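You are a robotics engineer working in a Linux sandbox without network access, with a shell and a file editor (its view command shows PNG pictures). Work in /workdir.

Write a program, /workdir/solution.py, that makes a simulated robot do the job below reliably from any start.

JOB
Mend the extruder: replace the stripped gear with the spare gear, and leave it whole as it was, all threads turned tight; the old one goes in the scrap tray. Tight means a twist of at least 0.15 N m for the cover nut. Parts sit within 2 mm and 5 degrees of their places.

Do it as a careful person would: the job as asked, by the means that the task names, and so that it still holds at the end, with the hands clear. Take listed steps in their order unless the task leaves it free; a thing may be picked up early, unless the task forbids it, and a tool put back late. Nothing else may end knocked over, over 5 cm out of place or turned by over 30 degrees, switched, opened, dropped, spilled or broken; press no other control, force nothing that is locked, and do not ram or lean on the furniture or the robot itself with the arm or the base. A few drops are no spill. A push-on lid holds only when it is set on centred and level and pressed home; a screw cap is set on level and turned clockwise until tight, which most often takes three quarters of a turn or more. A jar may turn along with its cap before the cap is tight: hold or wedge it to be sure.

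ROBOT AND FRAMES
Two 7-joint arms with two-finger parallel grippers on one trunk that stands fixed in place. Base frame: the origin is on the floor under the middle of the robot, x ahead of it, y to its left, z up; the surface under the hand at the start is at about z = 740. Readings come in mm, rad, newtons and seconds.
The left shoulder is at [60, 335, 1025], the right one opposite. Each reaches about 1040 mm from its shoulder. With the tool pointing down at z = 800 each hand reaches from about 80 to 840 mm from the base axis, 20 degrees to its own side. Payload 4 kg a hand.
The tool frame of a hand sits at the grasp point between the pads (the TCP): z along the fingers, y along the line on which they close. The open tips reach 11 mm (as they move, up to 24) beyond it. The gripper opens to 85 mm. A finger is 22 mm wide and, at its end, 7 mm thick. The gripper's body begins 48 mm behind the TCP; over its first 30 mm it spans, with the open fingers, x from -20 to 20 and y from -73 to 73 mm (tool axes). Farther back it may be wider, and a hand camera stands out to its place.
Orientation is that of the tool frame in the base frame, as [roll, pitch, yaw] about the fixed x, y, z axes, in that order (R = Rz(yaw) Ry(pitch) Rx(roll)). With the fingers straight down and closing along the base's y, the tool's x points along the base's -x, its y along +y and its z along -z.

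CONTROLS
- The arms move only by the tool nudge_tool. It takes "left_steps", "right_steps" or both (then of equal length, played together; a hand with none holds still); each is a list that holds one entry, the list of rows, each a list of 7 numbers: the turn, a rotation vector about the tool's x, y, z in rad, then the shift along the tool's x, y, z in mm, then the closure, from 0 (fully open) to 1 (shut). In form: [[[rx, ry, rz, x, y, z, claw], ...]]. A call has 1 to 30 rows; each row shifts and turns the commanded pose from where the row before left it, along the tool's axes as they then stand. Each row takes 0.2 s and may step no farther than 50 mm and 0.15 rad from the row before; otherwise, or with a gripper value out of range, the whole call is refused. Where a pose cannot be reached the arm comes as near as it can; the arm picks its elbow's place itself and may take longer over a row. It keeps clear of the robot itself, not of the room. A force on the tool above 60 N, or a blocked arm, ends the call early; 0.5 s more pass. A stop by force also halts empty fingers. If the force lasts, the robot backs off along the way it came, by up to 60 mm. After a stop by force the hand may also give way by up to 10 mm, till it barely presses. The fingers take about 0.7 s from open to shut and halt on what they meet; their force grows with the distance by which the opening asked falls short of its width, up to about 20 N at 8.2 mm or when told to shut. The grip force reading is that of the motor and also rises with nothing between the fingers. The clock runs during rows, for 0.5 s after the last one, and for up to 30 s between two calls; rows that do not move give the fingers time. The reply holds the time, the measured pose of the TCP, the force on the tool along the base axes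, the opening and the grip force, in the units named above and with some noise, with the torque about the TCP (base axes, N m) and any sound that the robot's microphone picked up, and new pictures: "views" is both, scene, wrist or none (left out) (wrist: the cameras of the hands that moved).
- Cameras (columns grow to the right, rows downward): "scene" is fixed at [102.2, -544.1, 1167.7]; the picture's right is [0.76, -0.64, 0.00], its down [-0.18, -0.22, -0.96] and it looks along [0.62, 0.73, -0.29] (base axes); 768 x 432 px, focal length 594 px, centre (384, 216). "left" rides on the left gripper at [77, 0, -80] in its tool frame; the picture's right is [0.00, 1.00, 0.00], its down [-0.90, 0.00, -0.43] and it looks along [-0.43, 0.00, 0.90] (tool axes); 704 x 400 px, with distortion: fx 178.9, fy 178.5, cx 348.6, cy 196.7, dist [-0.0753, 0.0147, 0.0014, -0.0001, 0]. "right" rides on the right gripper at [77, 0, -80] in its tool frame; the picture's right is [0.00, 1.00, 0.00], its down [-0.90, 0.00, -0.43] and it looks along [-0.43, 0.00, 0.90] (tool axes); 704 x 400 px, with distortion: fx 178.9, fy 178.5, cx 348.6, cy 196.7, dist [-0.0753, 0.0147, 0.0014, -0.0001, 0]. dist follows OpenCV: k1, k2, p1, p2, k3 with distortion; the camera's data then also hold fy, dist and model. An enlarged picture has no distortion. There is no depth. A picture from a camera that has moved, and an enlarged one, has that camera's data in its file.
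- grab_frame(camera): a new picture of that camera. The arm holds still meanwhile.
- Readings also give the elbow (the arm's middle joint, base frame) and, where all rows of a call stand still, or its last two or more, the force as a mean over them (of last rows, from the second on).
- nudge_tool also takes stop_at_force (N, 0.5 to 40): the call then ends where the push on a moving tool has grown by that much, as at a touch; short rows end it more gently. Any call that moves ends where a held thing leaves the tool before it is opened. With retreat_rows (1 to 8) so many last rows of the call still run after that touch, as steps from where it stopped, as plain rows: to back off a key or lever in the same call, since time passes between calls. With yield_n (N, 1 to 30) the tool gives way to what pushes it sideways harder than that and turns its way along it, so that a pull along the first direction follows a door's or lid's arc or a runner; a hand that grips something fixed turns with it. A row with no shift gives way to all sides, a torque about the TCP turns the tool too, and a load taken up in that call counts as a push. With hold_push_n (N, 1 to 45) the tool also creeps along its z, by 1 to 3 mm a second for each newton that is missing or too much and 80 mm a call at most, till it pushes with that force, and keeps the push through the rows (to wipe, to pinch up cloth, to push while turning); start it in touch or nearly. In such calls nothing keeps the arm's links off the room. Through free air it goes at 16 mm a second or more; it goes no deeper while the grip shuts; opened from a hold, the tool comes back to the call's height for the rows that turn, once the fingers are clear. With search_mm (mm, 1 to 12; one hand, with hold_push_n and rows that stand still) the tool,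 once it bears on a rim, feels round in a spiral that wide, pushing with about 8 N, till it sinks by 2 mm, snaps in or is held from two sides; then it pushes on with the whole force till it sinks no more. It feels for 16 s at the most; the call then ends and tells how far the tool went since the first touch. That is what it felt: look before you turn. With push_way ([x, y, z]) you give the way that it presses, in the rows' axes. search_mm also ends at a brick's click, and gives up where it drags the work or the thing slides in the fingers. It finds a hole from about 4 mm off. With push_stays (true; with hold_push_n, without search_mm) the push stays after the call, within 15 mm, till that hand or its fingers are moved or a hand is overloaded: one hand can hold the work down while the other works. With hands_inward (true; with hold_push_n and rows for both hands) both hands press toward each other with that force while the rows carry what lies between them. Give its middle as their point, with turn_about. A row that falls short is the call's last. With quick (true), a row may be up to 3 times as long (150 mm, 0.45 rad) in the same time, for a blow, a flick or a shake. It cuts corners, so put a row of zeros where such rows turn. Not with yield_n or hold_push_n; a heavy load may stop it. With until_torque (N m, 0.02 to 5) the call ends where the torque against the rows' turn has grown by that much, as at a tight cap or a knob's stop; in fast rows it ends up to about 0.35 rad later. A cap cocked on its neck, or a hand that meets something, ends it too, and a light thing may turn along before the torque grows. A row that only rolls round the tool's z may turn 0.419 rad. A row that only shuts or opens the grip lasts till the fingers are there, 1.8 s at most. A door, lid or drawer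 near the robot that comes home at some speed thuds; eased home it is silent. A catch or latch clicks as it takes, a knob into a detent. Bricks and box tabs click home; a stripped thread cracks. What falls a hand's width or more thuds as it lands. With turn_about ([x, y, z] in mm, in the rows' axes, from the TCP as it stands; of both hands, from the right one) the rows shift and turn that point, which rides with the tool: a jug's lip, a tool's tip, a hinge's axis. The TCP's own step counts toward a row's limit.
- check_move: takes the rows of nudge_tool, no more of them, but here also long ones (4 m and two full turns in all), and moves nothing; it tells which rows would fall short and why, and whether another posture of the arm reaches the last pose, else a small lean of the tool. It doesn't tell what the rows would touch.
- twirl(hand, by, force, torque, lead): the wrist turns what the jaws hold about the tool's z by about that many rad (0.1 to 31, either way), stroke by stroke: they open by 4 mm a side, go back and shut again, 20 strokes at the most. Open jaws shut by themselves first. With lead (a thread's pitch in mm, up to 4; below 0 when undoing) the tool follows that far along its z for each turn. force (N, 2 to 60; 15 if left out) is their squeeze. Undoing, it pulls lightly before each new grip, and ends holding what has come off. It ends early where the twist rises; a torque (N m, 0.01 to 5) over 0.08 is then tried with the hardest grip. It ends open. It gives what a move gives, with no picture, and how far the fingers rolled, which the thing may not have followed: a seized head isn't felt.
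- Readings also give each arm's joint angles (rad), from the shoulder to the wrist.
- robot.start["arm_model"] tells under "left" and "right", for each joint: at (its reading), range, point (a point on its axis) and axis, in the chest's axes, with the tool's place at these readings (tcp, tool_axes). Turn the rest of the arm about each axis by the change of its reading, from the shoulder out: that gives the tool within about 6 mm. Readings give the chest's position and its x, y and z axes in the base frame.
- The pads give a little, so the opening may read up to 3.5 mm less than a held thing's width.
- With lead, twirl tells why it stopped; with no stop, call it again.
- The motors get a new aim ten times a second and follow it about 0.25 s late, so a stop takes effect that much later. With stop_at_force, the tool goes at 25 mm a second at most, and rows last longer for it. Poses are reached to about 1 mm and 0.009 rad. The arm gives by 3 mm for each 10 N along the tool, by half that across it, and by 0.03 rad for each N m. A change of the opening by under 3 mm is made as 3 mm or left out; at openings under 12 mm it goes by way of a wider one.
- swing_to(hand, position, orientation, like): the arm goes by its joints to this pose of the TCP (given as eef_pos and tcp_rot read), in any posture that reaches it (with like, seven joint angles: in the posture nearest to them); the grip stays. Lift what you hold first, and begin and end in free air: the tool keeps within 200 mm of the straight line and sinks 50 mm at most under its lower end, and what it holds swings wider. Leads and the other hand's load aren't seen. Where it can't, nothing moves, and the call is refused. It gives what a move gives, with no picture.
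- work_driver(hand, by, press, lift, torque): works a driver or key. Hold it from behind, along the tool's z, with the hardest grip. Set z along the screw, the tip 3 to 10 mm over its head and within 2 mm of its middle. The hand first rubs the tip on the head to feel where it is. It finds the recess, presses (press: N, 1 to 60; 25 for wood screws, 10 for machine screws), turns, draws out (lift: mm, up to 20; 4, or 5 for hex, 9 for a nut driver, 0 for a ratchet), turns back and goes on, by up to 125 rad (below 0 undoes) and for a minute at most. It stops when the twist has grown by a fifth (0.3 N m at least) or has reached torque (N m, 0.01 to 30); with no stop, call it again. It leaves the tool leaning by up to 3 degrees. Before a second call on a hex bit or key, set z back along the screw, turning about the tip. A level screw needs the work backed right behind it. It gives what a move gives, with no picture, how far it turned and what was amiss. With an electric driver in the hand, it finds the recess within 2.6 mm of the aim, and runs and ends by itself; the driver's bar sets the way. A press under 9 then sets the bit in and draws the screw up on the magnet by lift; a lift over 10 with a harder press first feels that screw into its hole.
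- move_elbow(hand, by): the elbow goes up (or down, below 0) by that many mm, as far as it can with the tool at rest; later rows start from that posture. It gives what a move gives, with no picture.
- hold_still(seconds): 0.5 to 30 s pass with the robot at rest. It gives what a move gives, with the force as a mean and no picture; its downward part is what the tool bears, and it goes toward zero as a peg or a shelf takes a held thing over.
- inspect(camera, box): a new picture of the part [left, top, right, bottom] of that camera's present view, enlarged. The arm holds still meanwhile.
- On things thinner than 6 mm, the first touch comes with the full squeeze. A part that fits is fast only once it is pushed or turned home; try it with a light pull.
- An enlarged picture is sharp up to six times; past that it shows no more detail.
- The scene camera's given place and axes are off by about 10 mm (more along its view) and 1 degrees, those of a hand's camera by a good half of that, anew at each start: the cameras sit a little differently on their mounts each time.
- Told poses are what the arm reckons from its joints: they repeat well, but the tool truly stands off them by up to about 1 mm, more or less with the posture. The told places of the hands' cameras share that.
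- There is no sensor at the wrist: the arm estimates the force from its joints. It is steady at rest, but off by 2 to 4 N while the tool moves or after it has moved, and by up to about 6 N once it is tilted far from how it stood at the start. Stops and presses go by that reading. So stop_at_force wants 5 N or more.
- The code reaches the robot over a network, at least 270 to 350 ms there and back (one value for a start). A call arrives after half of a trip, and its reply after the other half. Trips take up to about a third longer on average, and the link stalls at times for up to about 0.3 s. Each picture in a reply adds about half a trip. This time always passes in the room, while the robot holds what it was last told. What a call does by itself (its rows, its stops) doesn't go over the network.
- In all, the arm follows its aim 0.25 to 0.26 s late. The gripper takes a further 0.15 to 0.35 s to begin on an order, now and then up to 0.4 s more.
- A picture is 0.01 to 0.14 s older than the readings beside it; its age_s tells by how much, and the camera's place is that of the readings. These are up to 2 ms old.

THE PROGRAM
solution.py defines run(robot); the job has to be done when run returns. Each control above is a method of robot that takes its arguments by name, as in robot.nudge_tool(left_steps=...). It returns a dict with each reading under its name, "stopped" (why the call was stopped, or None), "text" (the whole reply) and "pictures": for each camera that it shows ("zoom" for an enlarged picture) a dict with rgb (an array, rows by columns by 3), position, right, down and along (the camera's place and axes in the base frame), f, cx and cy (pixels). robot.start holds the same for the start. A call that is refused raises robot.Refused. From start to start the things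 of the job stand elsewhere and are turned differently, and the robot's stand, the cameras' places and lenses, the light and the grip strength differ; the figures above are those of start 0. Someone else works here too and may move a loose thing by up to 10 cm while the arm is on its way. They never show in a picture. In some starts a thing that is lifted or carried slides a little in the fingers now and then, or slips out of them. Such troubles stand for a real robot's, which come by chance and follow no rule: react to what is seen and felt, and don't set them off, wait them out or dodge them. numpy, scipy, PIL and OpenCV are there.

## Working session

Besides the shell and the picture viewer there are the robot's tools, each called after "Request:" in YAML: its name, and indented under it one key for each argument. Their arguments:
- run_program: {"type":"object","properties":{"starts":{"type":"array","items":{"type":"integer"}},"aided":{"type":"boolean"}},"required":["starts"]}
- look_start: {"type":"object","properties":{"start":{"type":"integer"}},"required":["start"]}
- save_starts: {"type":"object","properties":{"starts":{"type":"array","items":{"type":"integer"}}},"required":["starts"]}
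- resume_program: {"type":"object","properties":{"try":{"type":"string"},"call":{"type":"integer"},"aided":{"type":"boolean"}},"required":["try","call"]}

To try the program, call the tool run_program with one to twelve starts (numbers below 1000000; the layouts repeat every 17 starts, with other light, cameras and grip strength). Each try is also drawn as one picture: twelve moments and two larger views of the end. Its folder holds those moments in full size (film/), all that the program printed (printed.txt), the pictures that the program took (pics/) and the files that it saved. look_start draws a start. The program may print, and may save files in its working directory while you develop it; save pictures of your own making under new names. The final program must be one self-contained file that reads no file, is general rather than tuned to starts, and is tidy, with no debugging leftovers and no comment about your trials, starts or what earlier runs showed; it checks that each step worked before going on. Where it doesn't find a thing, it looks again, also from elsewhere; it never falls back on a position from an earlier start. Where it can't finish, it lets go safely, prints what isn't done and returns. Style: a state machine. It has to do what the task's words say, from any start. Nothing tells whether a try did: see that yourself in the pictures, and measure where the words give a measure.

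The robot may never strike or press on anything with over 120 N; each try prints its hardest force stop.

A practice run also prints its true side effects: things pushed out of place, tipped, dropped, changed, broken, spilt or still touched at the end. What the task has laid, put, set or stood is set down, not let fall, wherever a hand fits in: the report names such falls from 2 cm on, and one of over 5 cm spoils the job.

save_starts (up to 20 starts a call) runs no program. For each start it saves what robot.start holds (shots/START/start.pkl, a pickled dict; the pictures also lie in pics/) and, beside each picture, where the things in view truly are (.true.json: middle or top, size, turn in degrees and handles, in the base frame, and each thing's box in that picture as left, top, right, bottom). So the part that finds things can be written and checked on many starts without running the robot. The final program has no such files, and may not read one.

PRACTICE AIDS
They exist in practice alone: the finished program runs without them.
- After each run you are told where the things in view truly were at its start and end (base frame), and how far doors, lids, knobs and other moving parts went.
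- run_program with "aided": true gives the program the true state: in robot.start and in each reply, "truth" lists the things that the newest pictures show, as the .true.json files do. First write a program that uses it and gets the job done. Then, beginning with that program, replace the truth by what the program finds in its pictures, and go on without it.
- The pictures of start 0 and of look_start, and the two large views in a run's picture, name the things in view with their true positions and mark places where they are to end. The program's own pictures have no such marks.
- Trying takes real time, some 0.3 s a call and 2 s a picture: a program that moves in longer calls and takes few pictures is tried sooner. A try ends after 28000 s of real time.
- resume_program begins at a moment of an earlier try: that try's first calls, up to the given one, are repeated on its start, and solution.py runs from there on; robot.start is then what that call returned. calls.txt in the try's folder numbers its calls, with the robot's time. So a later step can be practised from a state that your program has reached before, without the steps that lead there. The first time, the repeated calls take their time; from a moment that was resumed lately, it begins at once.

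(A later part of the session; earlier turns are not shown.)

```bash
cd /workdir; sed -n 420,800p dev/main.py
```

```text
            steps = view.contrast(self.tint, 1, pixels + offsets[:, None, None] * normals, normals, rows[:, 6])
            top = steps.argmax(0)
            inner = top.clip(1, len(offsets) - 2)
            before, peak, after = (steps[inner + k, np.arange(len(top))] for k in (-1, 0, 1))
            misses = offsets[inner] + 0.25 * (top == inner) * (before - after) / (before - 2 * peak + after - 1e-6)
            weights = (top == inner) * peak.clip(0) ** 2 / (1 + peak ** 2)
            found.append(np.column_stack([misses, weights, (rates * normals).sum(-1).T]))
        if not found:
            self.quality = 0.0
            return
        found = np.vstack(found)
        misses, weights, rates = found[:, 0], found[:, 1], found[:, 2:]
        step = np.zeros(len(self.amounts))
        for _ in range(4):
            pull = rates.T * weights / (1 + (2.5 * (misses - rates @ step) / reach) ** 2)
            step = np.linalg.solve(pull @ rates + 4 * np.eye(len(step)), pull @ misses - 4 * self.amounts)
        self.amounts = self.amounts + step
        self.quality = float(np.mean((weights > 0.3) / (1 + ((misses - rates @ step) / 1.5) ** 2)))


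def fit_part(views, part, guess, leeway):
    return Fit(views, lambda eye, view: part.outline(eye), part.tint, guess, leeway)


class Plan:
    """A map of the table in front of the robot."""
    CELL = 2.0
    CORNER = np.array([220.0, -520.0])
    SHAPE = (380, 520)

    def __init__(self):
        self.bare = np.zeros(self.SHAPE, bool)

    def points(self, z):
        cells = np.moveaxis(np.indices(self.SHAPE), 0, -1)
        return np.dstack([self.CORNER + self.CELL * cells, np.full(self.SHAPE, z)])

    def at(self, image, points):
        cells = np.rint((points[..., :2] - self.CORNER) / self.CELL).astype(int).clip(0, np.array(self.SHAPE) - 1)
        return image[cells[..., 0], cells[..., 1]]

    def depth(self, mask):
        """How far each cell lies inside a mask."""
        return cv2.distanceTransform(np.uint8(mask), cv2.DIST_L2, 5) * self.CELL

    def backdrop(self):
        """How high things may stand where a wide stretch is not bare: the leaflets and the wall."""
        wide = self.depth(self.depth(~self.bare) < 100) < 100
        return 2 * self.depth(wide)

    def spots(self, view, part, table_z):
        """Poses at which a view seems to show a part standing on the table, the likeliest first."""
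        bare = view.bare_table(self.points(table_z))
        self.bare |= bare
        if not bare.any():
            return []
        points = self.points(table_z - part.box[0][2])
        colours = sample(view.rgb, view.pixels(points))
        colours /= np.median(sample(view.rgb, view.pixels(self.points(table_z)))[bare])
        like = part.likeness(*np.moveaxis(colours, -1, 0), bare).clip(0, 1) * view.shows(points)
        size = int(part.radius / self.CELL) + 20
        yaws = np.arange(0, part.symmetry - 0.01, pi / 18) if part.symmetry else [0.0]
        scores = []
        for yaw in yaws:
            shape = np.zeros((2 * size + 1, 2 * size + 1), np.uint8)
            corners = [apply(spin(yaw), polygon)[:, 1::-1] / self.CELL + size for polygon in part.footprint]
            cv2.fillPoly(shape, [np.int32(np.rint(polygon)) for polygon in corners], 1)
            distance = self.depth(shape == 0)
            rim, yard = (distance > 4) & (distance < 12), (distance > 12) & (distance < 36)
            score = cv2.filter2D(np.float32(like), -1, shape / shape.sum() - rim / rim.sum())
            scores.append(score * (cv2.filter2D(np.float32(bare), -1, yard / yard.sum()) > 0.06))
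        best, poses = np.max(scores, 0), []
        while best.max() > 0.2 and len(poses) < 4:
            cell = np.unravel_index(best.argmax(), self.SHAPE)
            poses.append(frame(points[cell], Z * yaws[np.argmax(scores, 0)[cell]]))
            best[norm(points - points[cell], axis=2) < 1.2 * part.radius] = 0
        return poses


# ------------------------------------------------------------------ the robot

class Link:
    """The robot's controls and its newest readings."""

    def __init__(self, robot):
        self.robot = robot
        self.readings = robot.start

    def call(self, control, **arguments):
        try:
            reply = getattr(self.robot, control)(**arguments)
        except self.robot.Refused as refusal:
            raise Setback(f'{control} was refused: {refusal}') from refusal
        if 'left_eef_pos' in reply:
            self.readings = reply
        return reply


class Arm:
    """One arm with its hand and camera.  Each move is reckoned from the measured pose."""

    def __init__(self, link, name):
        self.link, self.name = link, name
        self.side = 1 if name == 'left' else -1
        self.shoulder = np.array([60, 335 * self.side, 1025])
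        self.claw = 0.0
        self.load = None        # the part in the fingers
        self.site = None        # the extruder's pose as this arm sees it
        self.lens = link.readings['pictures'][name]
        axes = np.column_stack([self.lens[axis] for axis in ('right', 'down', 'along')])
        self.mount = inv(self.pose) @ frame(self.lens['position'], Rotation.from_matrix(axes).as_matrix())

    def reading(self, name):
        return self.link.readings[f'{self.name}_{name}']

    @property
    def pose(self):
        return frame(self.reading('eef_pos'), Rotation.from_euler('xyz', self.reading('tcp_rot')).as_matrix())

    def stretch(self, tool):
        return norm(apply(tool, -Z * WRIST) - self.shoulder)

    def winding(self, tool):
        """The yaw of a pose, counted from the near end of the wrist's range toward the far one."""
        return (self.side * yaw_of(tool) + 0.6) % (2 * pi) - 0.6

    def play(self, rows, **options):
        """Plays rows of turn and shift; tells why they were stopped, if they were."""
        rows = [[*map(float, row), self.claw] for row in rows]
        for first in range(0, len(rows), 30):
            reply = self.link.call('nudge_tool', **{f'{self.name}_steps': [rows[first:first + 30]]}, **options)
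            self.check_load()
            if reply['stopped']:
                return reply['stopped']
        return None

    def check_load(self):
        part = self.load
        if part and self.reading('width') < part.width - 5:
            part.pose, self.load = self.pose @ part.held, None
            raise Setback(f'the {part.name} left the fingers')

    def rows_to(self, target, step):
        change = inv(self.pose) @ target
        turn = Rotation.from_matrix(change[:3, :3]).as_rotvec()
        count = int(max(1, np.ceil(norm(change[:3, 3]) / step), np.ceil(norm(turn) / 0.14)))
        return [[*(turn / count), *apply(frame(turn=-turn * k / count), change[:3, 3] / count)]
                for k in range(count)]

    def move(self, target, step=35):
        """A straight move through free air."""
        stopped = self.play(self.rows_to(target, step))
        if stopped:
            raise Setback(f'the {self.name} arm was held up: {stopped}')

    def feel(self, target, force=6):
        """A slow straight move that ends at a touch; tells whether it did."""
        return self.play(self.rows_to(target, 3), stop_at_force=force) is not None

    def roll(self, angle, pace=0.4, **options):
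        count = int(np.ceil(abs(angle) / pace))
        return self.play([[0, 0, angle / count, 0, 0, 0]] * count, **options) if count else None

    def wind_to(self, winding, slack=0.0):
        """Rolls the wrist the way that its last joint allows, unless it is near enough."""
        guess = 2.45 - self.reading('joint angles')[6]
        angle = winding - guess - wrapped(self.winding(self.pose) - guess)
        if abs(angle) > slack:
            self.roll(-self.side * angle)

    def open(self, width):
        self.load = None
        self.claw = float(np.clip((85.2 - width) / 85.5, 0, 1))
        self.play([np.zeros(6)])

    def shut(self):
        self.claw = 1.0
        self.play([np.zeros(6)])

    def twirl(self, angle, **options):
        """Turns a nut; tells how far the fingers rolled and why they stopped."""
        reply = self.link.call('twirl', hand=self.name, by=float(angle), **options)
        gripping = self.reading('gripper_force') > 4
        self.claw = 1.0 if gripping else float(np.clip((85.2 - self.reading('width')) / 85.5, 0, 1))
        return reply['stopped']

    def look(self, point=None, radius=0, box=None):
        """An enlarged picture of a ball round a point, or of a box in the camera's picture."""
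        self.link.call('hold_still', seconds=0.5)
        self.check_load()
        if box is None:
            local = apply(inv(self.pose @ self.mount), point)
            ray = local[:2] / max(local[2], 1)
            bend = 1 + self.lens['dist'][0] * min(ray @ ray, 2) + self.lens['dist'][1] * min(ray @ ray, 2) ** 2
            size = np.array(self.lens['rgb'].shape[1::-1])
            half = size / size[1] * np.clip(self.lens['f'] * radius / max(local[2], 1), 34, size[1] / 2 - 1)
            middle = (ray * bend * self.lens['f'] + [self.lens['cx'], self.lens['cy']]).clip(half, size - half)
            box = [*(middle - half), *(middle + half)]
        reply = self.link.call('inspect', camera=self.name, box=[int(value) for value in box])
        return View(reply['pictures']['zoom'], self.pose, self.mount, self.reading('width'))

    def calibrate(self):
        """Finds where the camera truly sits from pictures of the pads at two openings."""
        views = []
        for width, radius in ((86, 44), (25, 27)):
            self.open(width)
            view = self.look(apply(self.pose, Z * (fingertip(width) - 20)), radius)
            view.camera, view.screens = self.mount, []
            views.append(view)
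        ahead = self.mount[:3, 3] / norm(self.mount[:3, 3])
        leeway = np.vstack([[*(30 * ahead), 0, 0, 0], [*(20 * np.cross(ahead, Y)), 0, 0, 0],
                            spans(y=14, roll=0.03, pitch=0.03, yaw=0.03)])

        def fit_pads(guess, search):
            return Fit(views, lambda eye, view: pad_outline(view.width), (1 / 3,) * 3, guess, leeway, search)

        fit = fit_pads(np.eye(4), True)
        for view in views[::-1]:
            fits = {}
            for view.width in view.width + np.linspace(-0.5, 0.5, 11):
                fits[view.width] = fit_pads(fit.pose, False)
            view.width, fit = max(fits.items(), key=lambda item: item[1].quality)
        if fit.quality < 0.7:
            raise Setback(f'the {self.name} camera does not show its fingers clearly')
        self.mount = inv(fit.pose) @ self.mount


# ------------------------------------------------------------------ the job

class Bench:
    """Knows where things are, and finds, fetches and places them."""

    def __init__(self, robot):
        self.link = Link(robot)
        self.arms = [Arm(self.link, name) for name in ('left', 'right')]
        self.active = None
        self.plan = Plan()
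        self.backdrop = None
        self.site = None
        self.table_z = TABLE_Z
        self.nuts = [Nut('cover nut', frame((x, 0, 99.5))) for x in STUDS]
        self.cover = Cover('cover', frame((0, 0, 85)))
        self.old = OldGear('stripped gear', frame((SEAT, 0, 68)))
        self.spare = SpareGear('spare gear', self.old.home)
        self.tray = Tray('scrap tray')
        self.parts = [*self.nuts, self.cover, self.old, self.spare, self.tray]
        self.random = np.random.default_rng(1)

    # -- getting about

    def rise(self, arm):
        height = self.table_z + TRAVEL_HEIGHT - arm.pose[2, 3]
        if height > 5:
            arm.move(raised(arm.pose, height))

    def stand_by(self, arm):
        self.rise(arm)
        rest = pointing_down((390, 300 * arm.side, self.table_z + 280), 0.5 * arm.side)
        arm.wind_to(arm.winding(rest), slack=1.5)
        arm.move(rest, step=45)

    def use(self, arm):
        """Gives the work space to one arm."""
        if self.active not in (None, arm):
            self.stand_by(self.active)
        self.active = arm

    def travel(self, arm, target):
        """Up, across and down to a pose."""
        self.use(arm)
        self.rise(arm)
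        arm.wind_to(arm.winding(target), slack=1.5)
        over = raised(target, max(0, self.table_z + TRAVEL_HEIGHT - target[2, 3]))
        arm.move(over)
        if over[2, 3] > target[2, 3] + 1:
            arm.move(target)

    def viewpoint(self, arm, point, height, winding=0.3):
        """A pose of the tool at about a height over a point that is within reach and shows it."""
        for back in range(0, 400, 10):
            tilt = -min(0.45, back / 250)
            tool = pointing_down(point + Z * height, arm.side * winding, tilt)
            toward = (arm.shoulder - point) * [1, 1, 0]
            tool = frame(toward / norm(toward) * back * 0.5) @ tool
            if arm.stretch(tool) < REACH - 12:
                break
        return tool

    def nearest_arm(self, point):
        """The arm that is at work if it reaches the point with ease, else the nearer one."""
        tool = pointing_down((*point[:2], self.table_z + TRAVEL_HEIGHT))
        if self.active and self.active.stretch(tool) < REACH - 12:
            return self.active
        return min(self.arms, key=lambda arm: arm.stretch(tool))

    # -- choosing poses

    def clearance(self, tool, part):
        """The least room between the opened hand and all that stands round a part."""
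        points = apply(tool, hand_cloud(part.opening))
        heights = points[:, 2] - self.table_z
        behind = points[:, 0] > self.site[0, 3] + 50
        backdrop = self.plan.at(self.backdrop, points) * behind
        if (heights < backdrop + 0.3).any():
            return 0.0
        things = [(self.site, EXTRUDER_BOXES)]
        things += [(other.pose, np.array([other.box])) for other in self.parts
                   if other is not part and other.pose is not None and not (other is self.tray and part is self.old)]
        room = np.inf
        for pose, boxes in things:
            local = apply(inv(pose), points[heights < 120])[:, None]
            outside = np.maximum(np.maximum(boxes[:, 0] - local, local - boxes[:, 1]), 0)
            room = min(room, norm(outside, axis=2).min(initial=np.inf))
        return room

    def best_tool(self, arm, part, pose, held):
        """The cost and the pose of the best way for an arm to have a part at a pose."""
        options = []
        for angle in np.arange(0, 2 * pi - 0.01, part.period):
            tool = pose @ spin(angle) @ inv(held)
            over = raised(tool, max(0, self.table_z + TRAVEL_HEIGHT - tool[2, 3]))
            stretch = max(arm.stretch(tool), arm.stretch(over) - 8)
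            if stretch < REACH and 0.1 < arm.winding(tool) < 5 and lean_of(tool) < 1:
                cost = abs(arm.winding(tool) - 0.6) / 2 + 4 * lean_of(tool) + max(0, stretch - 690) / 40
                options.append((cost, tool))
        best = (np.inf, None)
        for cost, tool in sorted(options, key=lambda option: option[0]):
            if cost < best[0]:
                room = self.clearance(tool, part)
                cost += 0.25 * max(0, 9 - room) if room > 1 else np.inf
                best = min(best, (cost, tool), key=lambda option: option[0])
        return best

    def choose_grip(self, part, goal=None, tilts=None):
        """The arm and the grip with which a part is best taken, and if possible put at a goal."""
        options = []
        for arm in self.arms:
            for way in part.ways:
                for tilt in tilts or part.tilts:
                    held = part.grip(way, tilt)
                    cost, tool = self.best_tool(arm, part, part.pose, held)
                    if tool is not None and goal is not None:
                        cost += min(50, self.best_tool(arm, part, goal, held)[0])
                    options.append((cost + 0.2 * (arm is not self.active), arm, tool, held))
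        cost, arm, tool, held = min(options, key=lambda option: option[0])
        if tool is None:
            raise Setback(f'no hand can get at the {part.name}')
        return arm, tool, held

    def parking_place(self, arm, part):
        """A pose on bare table for the part in the hand: near, and well away from all else."""
        points = self.plan.points(self.table_z - part.box[0][2])
        room = self.plan.depth(self.plan.bare)
        for other in self.parts:
            if other is not part and other.pose is not None:
                room = np.minimum(room, norm(points[..., :2] - other.pose[:2, 3], axis=2) - other.radius)
        beside = pointing_down((0, 0, self.table_z + TRAVEL_HEIGHT))[:3, 3] + Z * WRIST - arm.shoulder
        cost = (norm(points - arm.pose[:3, 3], axis=2) + 6 * np.maximum(0, part.radius + 55 - room)
                + 6 * np.maximum(0, norm(points * [1, 1, 0] + beside, axis=2) - REACH + 50))
        cost[room < part.radius + 15] = np.inf
        if np.isinf(cost.min()):
            raise Setback(f'there is no room for the {part.name}')
        return frame(points[np.unravel_index(cost.argmin(), cost.shape)], self.site[:3, :3])

    # -- seeing

    def screened_view(self, arm, part, pose, margin):
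        view = arm.look(pose[:3, 3], part.radius + margin)
        if not part.seated and arm.site is not None:
            view.screens.append((arm.site, EXTRUDER_BOXES))
        return view

    def measure(self, arm, part, guess, slack, depth=1.0):
        """The pose of a part near a guess as the arm sees it from where it is, or None."""
        view = self.screened_view(arm, part, guess, slack + 8)
        leeway = spans(slack, slack, depth, yaw=part.fit_yaw)
        fit = max((fit_part([view], part, guess @ spin(way), leeway) for way in part.ways), key=lambda f: f.quality)
        return fit.pose if fit.quality > 0.55 else None

    def overview(self, arm):
        size = np.array(arm.lens['rgb'].shape[1::-1])
```

```bash
cd /workdir; sed -n 800,1150p dev/main.py
```

```text
        size = np.array(arm.lens['rgb'].shape[1::-1])
        return arm.look(box=[*(size * [0.16, 0]), *(size * [0.84, 0.68])])

    def lookouts(self, part):
        """Arms and poses from which to search for a part, beginning near where it last was."""
        if part.pose is not None:
            point = np.array([*part.pose[:2, 3], self.table_z])
            arm = self.nearest_arm(point)
            yield arm, self.viewpoint(arm, point + X * 30, TRAVEL_HEIGHT + 40)
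        middle = self.site[:3, 3]
        for shift, height, winding in (((-150, 110), 280, 0.3), ((70, 70), 220, 0.3), ((70, 60), 200, 4.7),
                                       ((-200, 250), 280, 0.3), ((0, 260), 260, 0.3)):
            for arm in sorted(self.arms, key=lambda arm: arm is not self.active):
                point = middle + [shift[0], shift[1] * arm.side, 0]
                yield arm, self.viewpoint(arm, point, height, winding)

    def search(self, part):
        """Looks for a loose part, from more and more places."""
        for arm, tool in self.lookouts(part):
            self.travel(arm, tool)
            for guess in self.plan.spots(self.overview(arm), part, self.table_z):
                pose = self.measure(arm, part, guess, 12)
                if pose is not None:
                    part.pose = pose
                    return
        part.pose = None
        raise Setback(f'the {part.name} is nowhere to be seen')

    def check_grip(self, arm):
        """Measures how the part sits between the pads; tells whether that could be seen."""
        part = arm.load
        view = arm.look(apply(arm.pose @ part.held, (0, 0, 0)), 0.8 * part.radius + 12)
        leeway = spans(7, 0.7, 7, 0.01, 0.25)
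        across = inv(part.held)[:3, :3]
        leeway = np.hstack([leeway[:, :3] @ across.T, leeway[:, 3:] @ across.T])
        if part.fit_yaw:
            leeway = np.vstack([leeway, spans(yaw=part.fit_yaw if part.period < pi else 0.02)])
        fit = fit_part([view], part, view.tool @ part.held, leeway)
        if fit.quality > 0.45:
            part.held = inv(view.tool) @ fit.pose
        return fit.quality > 0.45

    # -- handling

    def reach_for(self, part, goal=None, tilts=None):
        """Brings an open hand round a part, seeing on the way that it is still there."""
        for _ in range(4):
            if part.pose is None:
                self.search(part)
            arm, tool, held = self.choose_grip(part, goal, tilts)
            self.use(arm)
            self.rise(arm)
            arm.open(part.opening)
            grip = inv(part.pose) @ tool
            for height, slack in ((self.table_z + TRAVEL_HEIGHT - tool[2, 3], 12), (36, 4)):
                (arm.move if slack < 12 else lambda pose: self.travel(arm, pose))(raised(tool, height))
                pose = self.measure(arm, part, part.pose, slack)
                if pose is None or abs(wrapped(yaw_of(pose) - yaw_of(part.pose))) > 0.5:
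                    break
                part.pose, tool = pose, pose @ grip
            else:
                self.lower(arm, tool, 22)
                if arm.pose[2, 3] > tool[2, 3] + 2.5:
                    raise Setback(f'the hand met something on its way to the {part.name}')
                part.held = inv(arm.pose) @ part.pose
                return arm
            if pose is not None:
                part.pose = pose
            elif not part.seated:
                self.search(part)
        raise Setback(f'the {part.name} could not be measured')

    def lower(self, arm, tool, free, beyond=0.0):
        """Lowers the hand to a pose, lining up until the height at which it may first touch."""
        for height in (free + 4, free + 1.5):
            arm.move(raised(tool, height), step=8)
        if free > 10:
            arm.feel(raised(tool, 3))
        for _ in range(2):
            if not arm.feel(raised(tool, -beyond)) or arm.pose[2, 3] < tool[2, 3] + 1:
                break

    def grasp(self, arm, part):
        arm.shut()
        if abs(arm.reading('width') - part.width) > 3:
            arm.open(part.opening)
            raise Setback(f'the fingers did not close on the {part.name}')
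        arm.load = part

    def lift(self, arm, part):
        """Draws the held part gently off what it stands on or in."""
        part.seated = False
        if arm.feel(raised(arm.pose, 26 if gap(part.pose, self.site) < 60 else 6), force=14):
            arm.open(part.opening)
            part.seated = gap(part.pose, self.site) < 60
            raise Setback(f'the {part.name} does not come free')
        self.rise(arm)

    def take(self, part, goal=None):
        arm = self.reach_for(part, goal)
        self.grasp(arm, part)
        self.lift(arm, part)
        return arm

    def carry(self, arm, goal, height):
        """Holds the part at a height over a goal; gives the tool's pose that puts it there."""
        part = arm.load
        tool = self.best_tool(arm, part, goal, part.held)[1]
        if tool is None:
            raise Setback(f'the {part.name} cannot be put in place with this grip')
        goal = tool @ part.held
        self.travel(arm, raised(tool, height))
        self.check_grip(arm)
        return goal @ inv(part.held)

    def release(self, arm):
        part = arm.load
        part.pose = arm.pose @ part.held
        arm.open(part.opening)
        arm.move(raised(arm.pose, 30), step=10)

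    def set_down(self, arm, goal):
        part = arm.load
        tool = self.carry(arm, goal, 30)
        self.lower(arm, tool, 6, beyond=3)
        if arm.pose[2, 3] > tool[2, 3] + 4:
            raise Setback(f'something is in the way of the {part.name}')
        self.release(arm)
        part.pose = goal

    def park(self, arm):
        self.set_down(arm, self.parking_place(arm, arm.load))

    def insert(self, arm, home, depth):
        """Puts the held part onto its studs or into its seat, which it enters by a depth."""
        part = arm.load
        for _ in range(3):
            tool = self.carry(arm, arm.site @ home, depth + 12)
            self.lower(arm, tool, depth + 1, beyond=2)
            if arm.pose[2, 3] > tool[2, 3] + 1.5:
                down = [float(value) for value in -arm.pose[2, :3]]
                arm.play([np.zeros(6)] * 5, hold_push_n=8, search_mm=3, push_way=down)
            if arm.pose[2, 3] < tool[2, 3] + 1.5:
                self.release(arm)
                part.pose, part.seated = self.site @ home, True
                return
            arm.feel(raised(tool, depth + 12), force=14)
        raise Setback(f'the {part.name} does not go home')

    def let_go(self):
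        """Sets down whatever a hand holds and lifts the hands."""
        for arm in self.arms:
            try:
                if arm.load:
                    self.park(arm)
            except Setback:
                if arm.load:
                    arm.feel(raised(arm.pose, self.table_z + 15 - arm.pose[2, 3]))
                    self.release(arm)
            self.rise(arm)


class Job(Bench):
    """The state machine: each state is a method that returns the name of the next one."""

    def survey(self):
        """Calibrates both cameras, maps the table and measures the extruder with each arm."""
        for arm in self.arms:
            self.stand_by(arm)
        for arm in self.arms:
            if arm.site is None:
                self.travel(arm, pointing_down((430, 130 * arm.side, self.table_z + 280), 0.2 * arm.side, 0.35))
                arm.calibrate()
                self.find_extruder(arm)
        if gap(self.arms[0].site, self.arms[1].site) > 6:
            for arm in self.arms:
                arm.site = None
            raise Setback('the two cameras disagree about the extruder')
        self.backdrop = self.plan.backdrop()
        for part in (*self.nuts, self.cover, self.old):
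            part.pose, part.seated = self.site @ part.home, True
        return 'unscrew'

    def find_extruder(self, arm):
        pair = NutPair('extruder')
        for x, y, tilt in ((420, 130, -0.3), (470, 0, -0.3), (440, 280, -0.3), (380, 100, 0.1)):
            self.travel(arm, pointing_down((x, y * arm.side, self.table_z + 280), 0.2 * arm.side, tilt))
            view = self.overview(arm)
            guesses = self.plan.spots(view, pair, self.table_z)
            for part in (self.spare, self.tray):
                if part.pose is None:
                    poses = (self.measure(arm, part, guess, 12) for guess in self.plan.spots(view, part, self.table_z))
                    part.pose = next((pose for pose in poses if pose is not None), None)
            for guess in guesses:
                pose = self.measure(arm, pair, guess, 12, depth=12)
                if pose is not None and self.measure_extruder(arm, pair, pose):
                    return
        raise Setback('the extruder is nowhere to be seen')

    def measure_extruder(self, arm, pair, pose):
        views = []
        for winding in (0.3, 1.5):
            self.travel(arm, self.viewpoint(arm, pose[:3, 3], 65, winding))
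            views.append(arm.look(pose[:3, 3], 30 + 25 * winding))
        fit = fit_part(views, pair, pose, spans(6, 6, 10, yaw=0.08))
        sites = [raised(fit.pose, pair.box[0][2]) @ spin(way) for way in (0, pi)]
        covers = [fit_part(views, self.cover, site @ self.cover.home, spans(1, 1, 1)).quality for site in sites]
        if fit.quality < 0.6:
            return False
        self.site = arm.site = sites[int(np.argmax(covers))]
        self.table_z = self.site[2, 3]
        return True

    def unscrew(self):
        """Takes the next nut off and sets it down on the table."""
        nut = next((nut for nut in self.nuts if nut.seated), None)
        if nut is None:
            return 'lift_cover'
        arm = self.reach_for(nut, tilts=(0.0,))
        for _ in range(5):
            stopped = arm.twirl(-31, lead=-PITCH, force=25)
            if stopped and 'come off' in stopped:
                break
        else:
            raise Setback('a nut does not come off')
        arm.claw = 1.0
        arm.load, nut.held = nut, nut.grip(0.0, 0.0)
        self.lift(arm, nut)
        self.park(arm)
        return 'unscrew'

    def lift_cover(self):
        if self.cover.seated:
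            self.park(self.take(self.cover))
        return 'scrap_gear'

    def scrap_gear(self):
        """Takes the stripped gear out and stands it in the tray."""
        if self.tray.pose is None:
            self.search(self.tray)
        standing = frame(Z * (Tray.floor - self.old.box[0][2]))
        seated = self.old.seated
        arm = self.reach_for(self.old, self.tray.pose @ standing)
        if seated:
            self.spare.home = self.old.home @ spin(yaw_of(self.old.pose) - yaw_of(self.site))
        self.grasp(arm, self.old)
        self.lift(arm, self.old)
        for _ in range(3):
            tool = self.best_tool(arm, self.old, self.tray.pose @ standing, self.old.held)[1]
            if tool is None:
                raise Setback('the tray is out of reach with this grip')
            self.travel(arm, raised(tool, self.table_z + TRAVEL_HEIGHT - tool[2, 3]))
            pose = self.measure(arm, self.tray, self.tray.pose, 15)
            if pose is not None:
                self.tray.pose = pose
                self.set_down(arm, pose @ standing)
                return 'fit_gear'
            self.search(self.tray)
        raise Setback('the tray could not be measured')

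    def fit_gear(self):
        arm = self.take(self.spare, self.site @ self.spare.home)
        self.insert(arm, self.spare.home, 9)
        return 'fit_cover'

    def fit_cover(self):
        arm = self.take(self.cover, self.site @ self.cover.home)
        self.insert(arm, self.cover.home, 22)
        return 'screw_on'

    def screw_on(self):
        """Puts the next nut on its stud and turns it tight."""
        nut = next((nut for nut in self.nuts if not nut.tight), None)
        if nut is None:
            return 'check'
        if not nut.seated:
            start = raised(nut.home, THREAD)
            self.insert(self.take(nut, self.site @ start), start, 8)
        arm, tool, _ = self.choose_grip(nut, tilts=(0.0,))
        if arm is not self.active or gap(arm.pose, tool) > 10:
            self.travel(arm, raised(tool, 30))
        self.run_down(arm, nut)
        self.tighten(arm, nut)
        return 'screw_on'

    def nut_height(self, arm, nut):
        """How far a nut on its stud stands over its seat."""
        home = arm.site @ nut.home
        view = arm.look(home[:3, 3] + Z * 3, 20)
        fit = fit_part([view], nut, raised(home, 3), spans(0.3, 0.3, 6))
        if fit.quality < 0.5:
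            nut.seated = False
            raise Setback('the nut is not on its stud')
        return fit.pose[2, 3] - home[2, 3]

    def surround(self, arm, nut, height):
        """Centres the open hand on a nut that stands at a height over its seat."""
        position = (arm.site @ nut.home)[:3, 3] + Z * (height + nut.grip_z + PAD_DEPTH)
        for _ in range(2):
            arm.move(pointing_down(position, yaw_of(arm.pose)), step=8)

    def run_down(self, arm, nut):
        height = self.nut_height(arm, nut)
        for _ in range(6):
            self.surround(arm, nut, max(0, height))
            stopped = arm.twirl(np.clip(2 * pi * height / PITCH + 2, 3, 31), lead=PITCH, force=20, torque=0.2)
            height = self.nut_height(arm, nut)
            if height < (1.0 if stopped else 0.4):
                return
        raise Setback('the nut does not run down its thread')

    def tighten(self, arm, nut):
        """Full-grip strokes, until the wrist has felt the twist of a tight nut three times."""
        arm.wind_to(2.4 + 0.7 * arm.side)
        self.surround(arm, nut, 0)
        felt = 0
        for _ in range(10):
            arm.shut()
            stopped = arm.roll(1.4, pace=0.28, until_torque=0.3)
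            twist = arm.reading('ft_torque')[2]
            arm.open(32)
            felt += bool(stopped) or twist > TIGHT
            if felt >= 3:
                break
            arm.wind_to(2.4 + 0.7 * arm.side)
        if felt < 3 or self.nut_height(arm, nut) > 1:
            raise Setback('the nut does not get tight')
        nut.tight, nut.pose = True, self.site @ nut.home
        self.rise(arm)

    def check(self):
        self.stand_by(self.active)
        return 'done'

    def run(self):
        state, setbacks = 'survey', Counter()
        while state != 'done':
            try:
                state = getattr(self, state)()
            except Setback as setback:
                print(f'{state}: {setback}')
                setbacks[state] += 1
                self.let_go()
                if setbacks[state] >= TRIES:
                    print('Not done:', state)
                    return
        print('The extruder is mended.')


def run(robot):
    Job(robot).run()
```

```bash
cd /workdir; cat dev/t1.py; echo ------; cat dev/ds.py; echo -----; cat dev/collect1.py; ls runs/013_start1 runs/013_start1/pics | head -60
```

```text
from ds import *
import main as m, time
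np.set_printoptions(precision=1,suppress=True,linewidth=190)
M=pickle.load(open('mounts3.pkl','rb')); ims=[]
for s in STARTS:
    st,D=load(s); tools(D)
    d=[d for d in D if d['tag']=='overAz'][0]
    v=m.View(d['pic'],d['tool'],M[s,d['hand']],d['width']); P=m.Plan(); t=time.time()
    tr={t['name']:t['centre'][:2] for t in st['truth']+d['truth'] if 'centre' in t}
    out=[]
    for part,n in ((m.NutPair(''),'extruder cover'),(m.SpareGear(''),'spare gear'),(m.Tray(''),'scrap tray'),(m.Cover(''),None),(m.Nut(''),None),(m.OldGear(''),None)):
        S=P.spots(v,part,740); out.append([ (p[:2,3]-tr.get(n,0)).round().astype(int).tolist() for p in S])
    print(s,out,'%.1f'%(time.time()-t))
    im=m.sample(v.rgb,v.pixels(P.points(740))).astype(np.uint8); im[P.bare,1]=200; im[P.backdrop()>0,0]=200
    ims.append(im)
mont(ims,4,'m.png',.9)
------
import pickle, cv2, numpy as np, glob
STARTS=[1,2,3,4,5,6,7,8,10,12,13,16]
def load(s):
    st,D=pickle.load(open(f'/workdir/runs/013_start{s}/data.pkl','rb'))
    for d in D: d['pic']['rgb']=cv2.imdecode(d['pic']['rgb'],1)
    return st,D
def mont(ims,cols,out,scale=1):
    h=max(i.shape[0] for i in ims); w=max(i.shape[1] for i in ims)
    rows=(len(ims)+cols-1)//cols
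    M=np.zeros((rows*h,cols*w,3),np.uint8)
    for k,i in enumerate(ims):
        if i.ndim==2: i=np.dstack([i]*3)
        M[k//cols*h:k//cols*h+i.shape[0],k%cols*w:k%cols*w+i.shape[1]]=i
    if scale!=1: M=cv2.resize(M,None,fx=scale,fy=scale,interpolation=cv2.INTER_AREA)
    cv2.imwrite(out,M[...,::-1])
def tools(D):
    """tool pose of each picture: camera-implied, less that hand's steady offset"""
    from eng import frame,campose,MN,inv
    off={d['hand']:(campose(d['pic'])@inv(MN))[:3,3]-d['pose'][0] for d in D if d['tag']=='narrow'}
    for d in D:
        T=campose(d['pic'])@inv(MN); T[:3,3]-=off[d['hand']]; d['tool']=T
def rectify(v,c,half,res,z=None):
    from eng import sample
    g=np.arange(-half,half,res); yy,xx=np.meshgrid(g,g)
    P=np.dstack([c[0]+xx,c[1]+yy,np.full_like(xx,c[2])])
    return sample(v.rgb,v.pixels(P))
-----
import numpy as np, cv2, pickle, time
from scipy.spatial.transform import Rotation as Rot
np.set_printoptions(precision=2,suppress=True,linewidth=150)
def down(yaw=0.0, tilt=0.0):
    return Rot.from_euler('z',yaw).as_matrix()@np.diag([-1.,1,-1])@Rot.from_euler('y',tilt).as_matrix()
class B:
    def __init__(s,robot):
        s.r=robot; s.last=robot.start; s.claw={'left':0.,'right':0.}; s.cmd={}
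        if 'left_eef_pos' not in s.last: s.call('hold_still',seconds=.5)
        for h in s.claw: s.sync(h)
    def sync(s,h): s.cmd[h]=s.pose(h)
    def pose(s,h):
        return np.array(s.last[h+'_eef_pos'],float), Rot.from_euler('xyz',s.last[h+'_tcp_rot']).as_matrix()
    def call(s,name,**k):
        r=getattr(s.r,name)(**k)
        if 'left_eef_pos' in r: s.last=r
        if name=='twirl': s.sync(k['hand'])
        return r
    def show(s,h,tag=''):
        r=s.last
        print(tag,'t',r['clock'],r[h+'_eef_pos'],r[h+'_tcp_rot'],'F',r[h+'_contact_force'],'T',r[h+'_ft_torque'],'w',r[h+'_width'],r[h+'_gripper_force'],'j7',r[h+'_joint angles'][6],'stop',r['stopped'])
    def move(s,h,p=None,R=None,claw=None,step=40,rstep=.13,extra=0,**k):
        p0,R0=s.cmd[h]
        p=p0 if p is None else np.array(p,float); R=R0 if R is None else R
        if claw is not None: s.claw[h]=claw
        rv=Rot.from_matrix(R0.T@R).as_rotvec()
        n=int(max(1,np.ceil(np.linalg.norm(p-p0)/step),np.ceil(np.linalg.norm(rv)/rstep)))
        rows=[];Rc=R0
        for i in range(n):
            rows.append([*(rv/n),*(Rc.T@(p-p0)/n),s.claw[h]]); Rc=Rc@Rot.from_rotvec(rv/n).as_matrix()
        rows+=[[0,0,0,0,0,0,s.claw[h]]]*extra
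        rows=[[float(x) for x in r] for r in rows]
        s.cmd[h]=(p,R)
        for i in range(0,len(rows),30):
            r=s.call('nudge_tool',**{h+'_steps':[rows[i:i+30]]},**k)
            if r['stopped']: s.sync(h); break
        if 'hold_push_n' in k or np.linalg.norm(s.pose(h)[0]-p)>6: s.sync(h)
        return r
    def rel(s,h,d,**k): return s.move(h,s.cmd[h][0]+np.array(d,float),**k)
    def zoom(s,h,P,half,tag=''):
        r0=s.call('grab_frame',camera=h); pic=r0['pictures'][h]
        d=np.array(P)-pic['position']; c=np.array([d@pic['right'],d@pic['down'],d@pic['along']])
        uv=cv2.projectPoints(c[None],np.zeros(3),np.zeros(3),np.array([[pic['f'],0,pic['cx']],[0,pic.get('fy',pic['f']),pic['cy']],[0,0,1]]),np.array(pic.get('dist',np.zeros(5))))[0].ravel()
        box=[int(uv[0]-half),int(uv[1]-half*.565),int(uv[0]+half),int(uv[1]+half*.565)]
        r=s.call('inspect',camera=h,box=box)
        return r0
def find(truth,name):
    return [t for t in truth if t['name']==name and 'centre' in t]
def tr(r,*names):
    for t in r.get('truth',[]):
        if 'centre' in t and any(n in t['name'] for n in names): print('    truth',t['name'],t['centre'],t['yaw'],t['tilt'],t['foot_top_z'])
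def txt(r):
    print('   |'+' | '.join(l for l in r['text'].split('\n') if not l.startswith(('left_','right_','chest','clock'))))
def run(robot):
    b=B(robot); T=robot.start['truth']; D=[]
    c=np.array(find(T,'extruder cover')[0]['centre']); sp=np.array(find(T,'spare gear')[0]['centre'])
    def shot(h,tag,box):
        r=b.call('inspect',camera=h,box=[int(v) for v in box]) if box is not None else b.call('grab_frame',camera=h)
        z=dict(r['pictures']['zoom' if box is not None else h])
        z['rgb']=cv2.imencode('.png',z['rgb'])[1]
        D.append(dict(hand=h,tag=tag,pic=z,box=box,keys=list(r),pose=b.pose(h),width=b.last[h+'_width'],joints=b.last[h+'_joint angles'],truth=r.get('truth')))
    def at(h,P,half):
        pic=robot.start['pictures'][h]; p,R=b.pose(h)
        q=R.T@(P-p)-[77,0,-80]; cc=np.array([q[1],q@[-.903,0,-.43],q@[-.43,0,.903]])
        uv=cv2.projectPoints(cc[None],np.zeros(3),np.zeros(3),np.array([[pic['f'],0,pic['cx']],[0,pic['fy'],pic['cy']],[0,0,1]]),np.array(pic['dist']))[0].ravel()
        return [uv[0]-half,max(0,uv[1]-half*.565),uv[0]+half,uv[1]+half*.565]
    for h,s in (('left',1),('right',-1)):
        b.move(h,[400,s*280,1020],down(s*.3,.3)); b.show(h)
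    near='left' if c[1]>0 else 'right'
    for h,s in (('left',1),('right',-1)):
        shot(h,'open',[230,190,470,326])
        b.move(h,claw=.7); shot(h,'narrow',[280,195,420,274])
        b.move(h,claw=1.); print('shut',b.last[h+'_width'],b.last[h+'_gripper_force'])
        b.move(h,[480,s*110,1020],down(s*.15),claw=0); b.show(h)
        shot(h,'overA',None)
        if h==near:
            shot(h,'overAz',[176,100,528,299])
            for k,(d,psi,tilt) in enumerate([((0,0,75),0,0),((0,0,75),1.,0),((0,0,75),2.,0),((0,0,75),3.1,0),((-30,0,60),1.5,0),((-70,0,50),0,-.5)]):
                if k==3: b.move(h,c+d,down(s*2.5))
                b.move(h,c+d,down(s*psi,tilt)); b.show(h,'view')
                shot(h,'view%d'%k,at(h,c+[0,0,5],100))
            b.move(h,c+[-70,0,100],down(s*.2,-.2))
            b.move(h,[sp[0]-20,sp[1],900],down(s*.2,-.25)); b.show(h,'spare')
            shot(h,'spare',at(h,sp,80))
        b.move(h,[400,s*280,1020],down(s*.3))
    pickle.dump((robot.start,D),open('data.pkl','wb'))
    print(D[0]['keys'])
runs/013_start1:
calls.txt
data.pkl
film
film.png
pics
printed.txt
solution.py

runs/013_start1/pics:
000_left.json
000_left.png
000_right.json
000_right.png
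000_scene.json
000_scene.png
003_zoom.json
003_zoom.png
006_zoom.json
006_zoom.png
009_left.json
009_left.png
012_zoom.json
012_zoom.png
014_zoom.json
014_zoom.png
018_right.json
018_right.png
019_zoom.json
019_zoom.png
021_zoom.json
021_zoom.png
024_zoom.json
024_zoom.png
027_zoom.json
027_zoom.png
030_zoom.json
030_zoom.png
033_zoom.json
033_zoom.png
035_zoom.json
035_zoom.png
039_zoom.json
039_zoom.png
```

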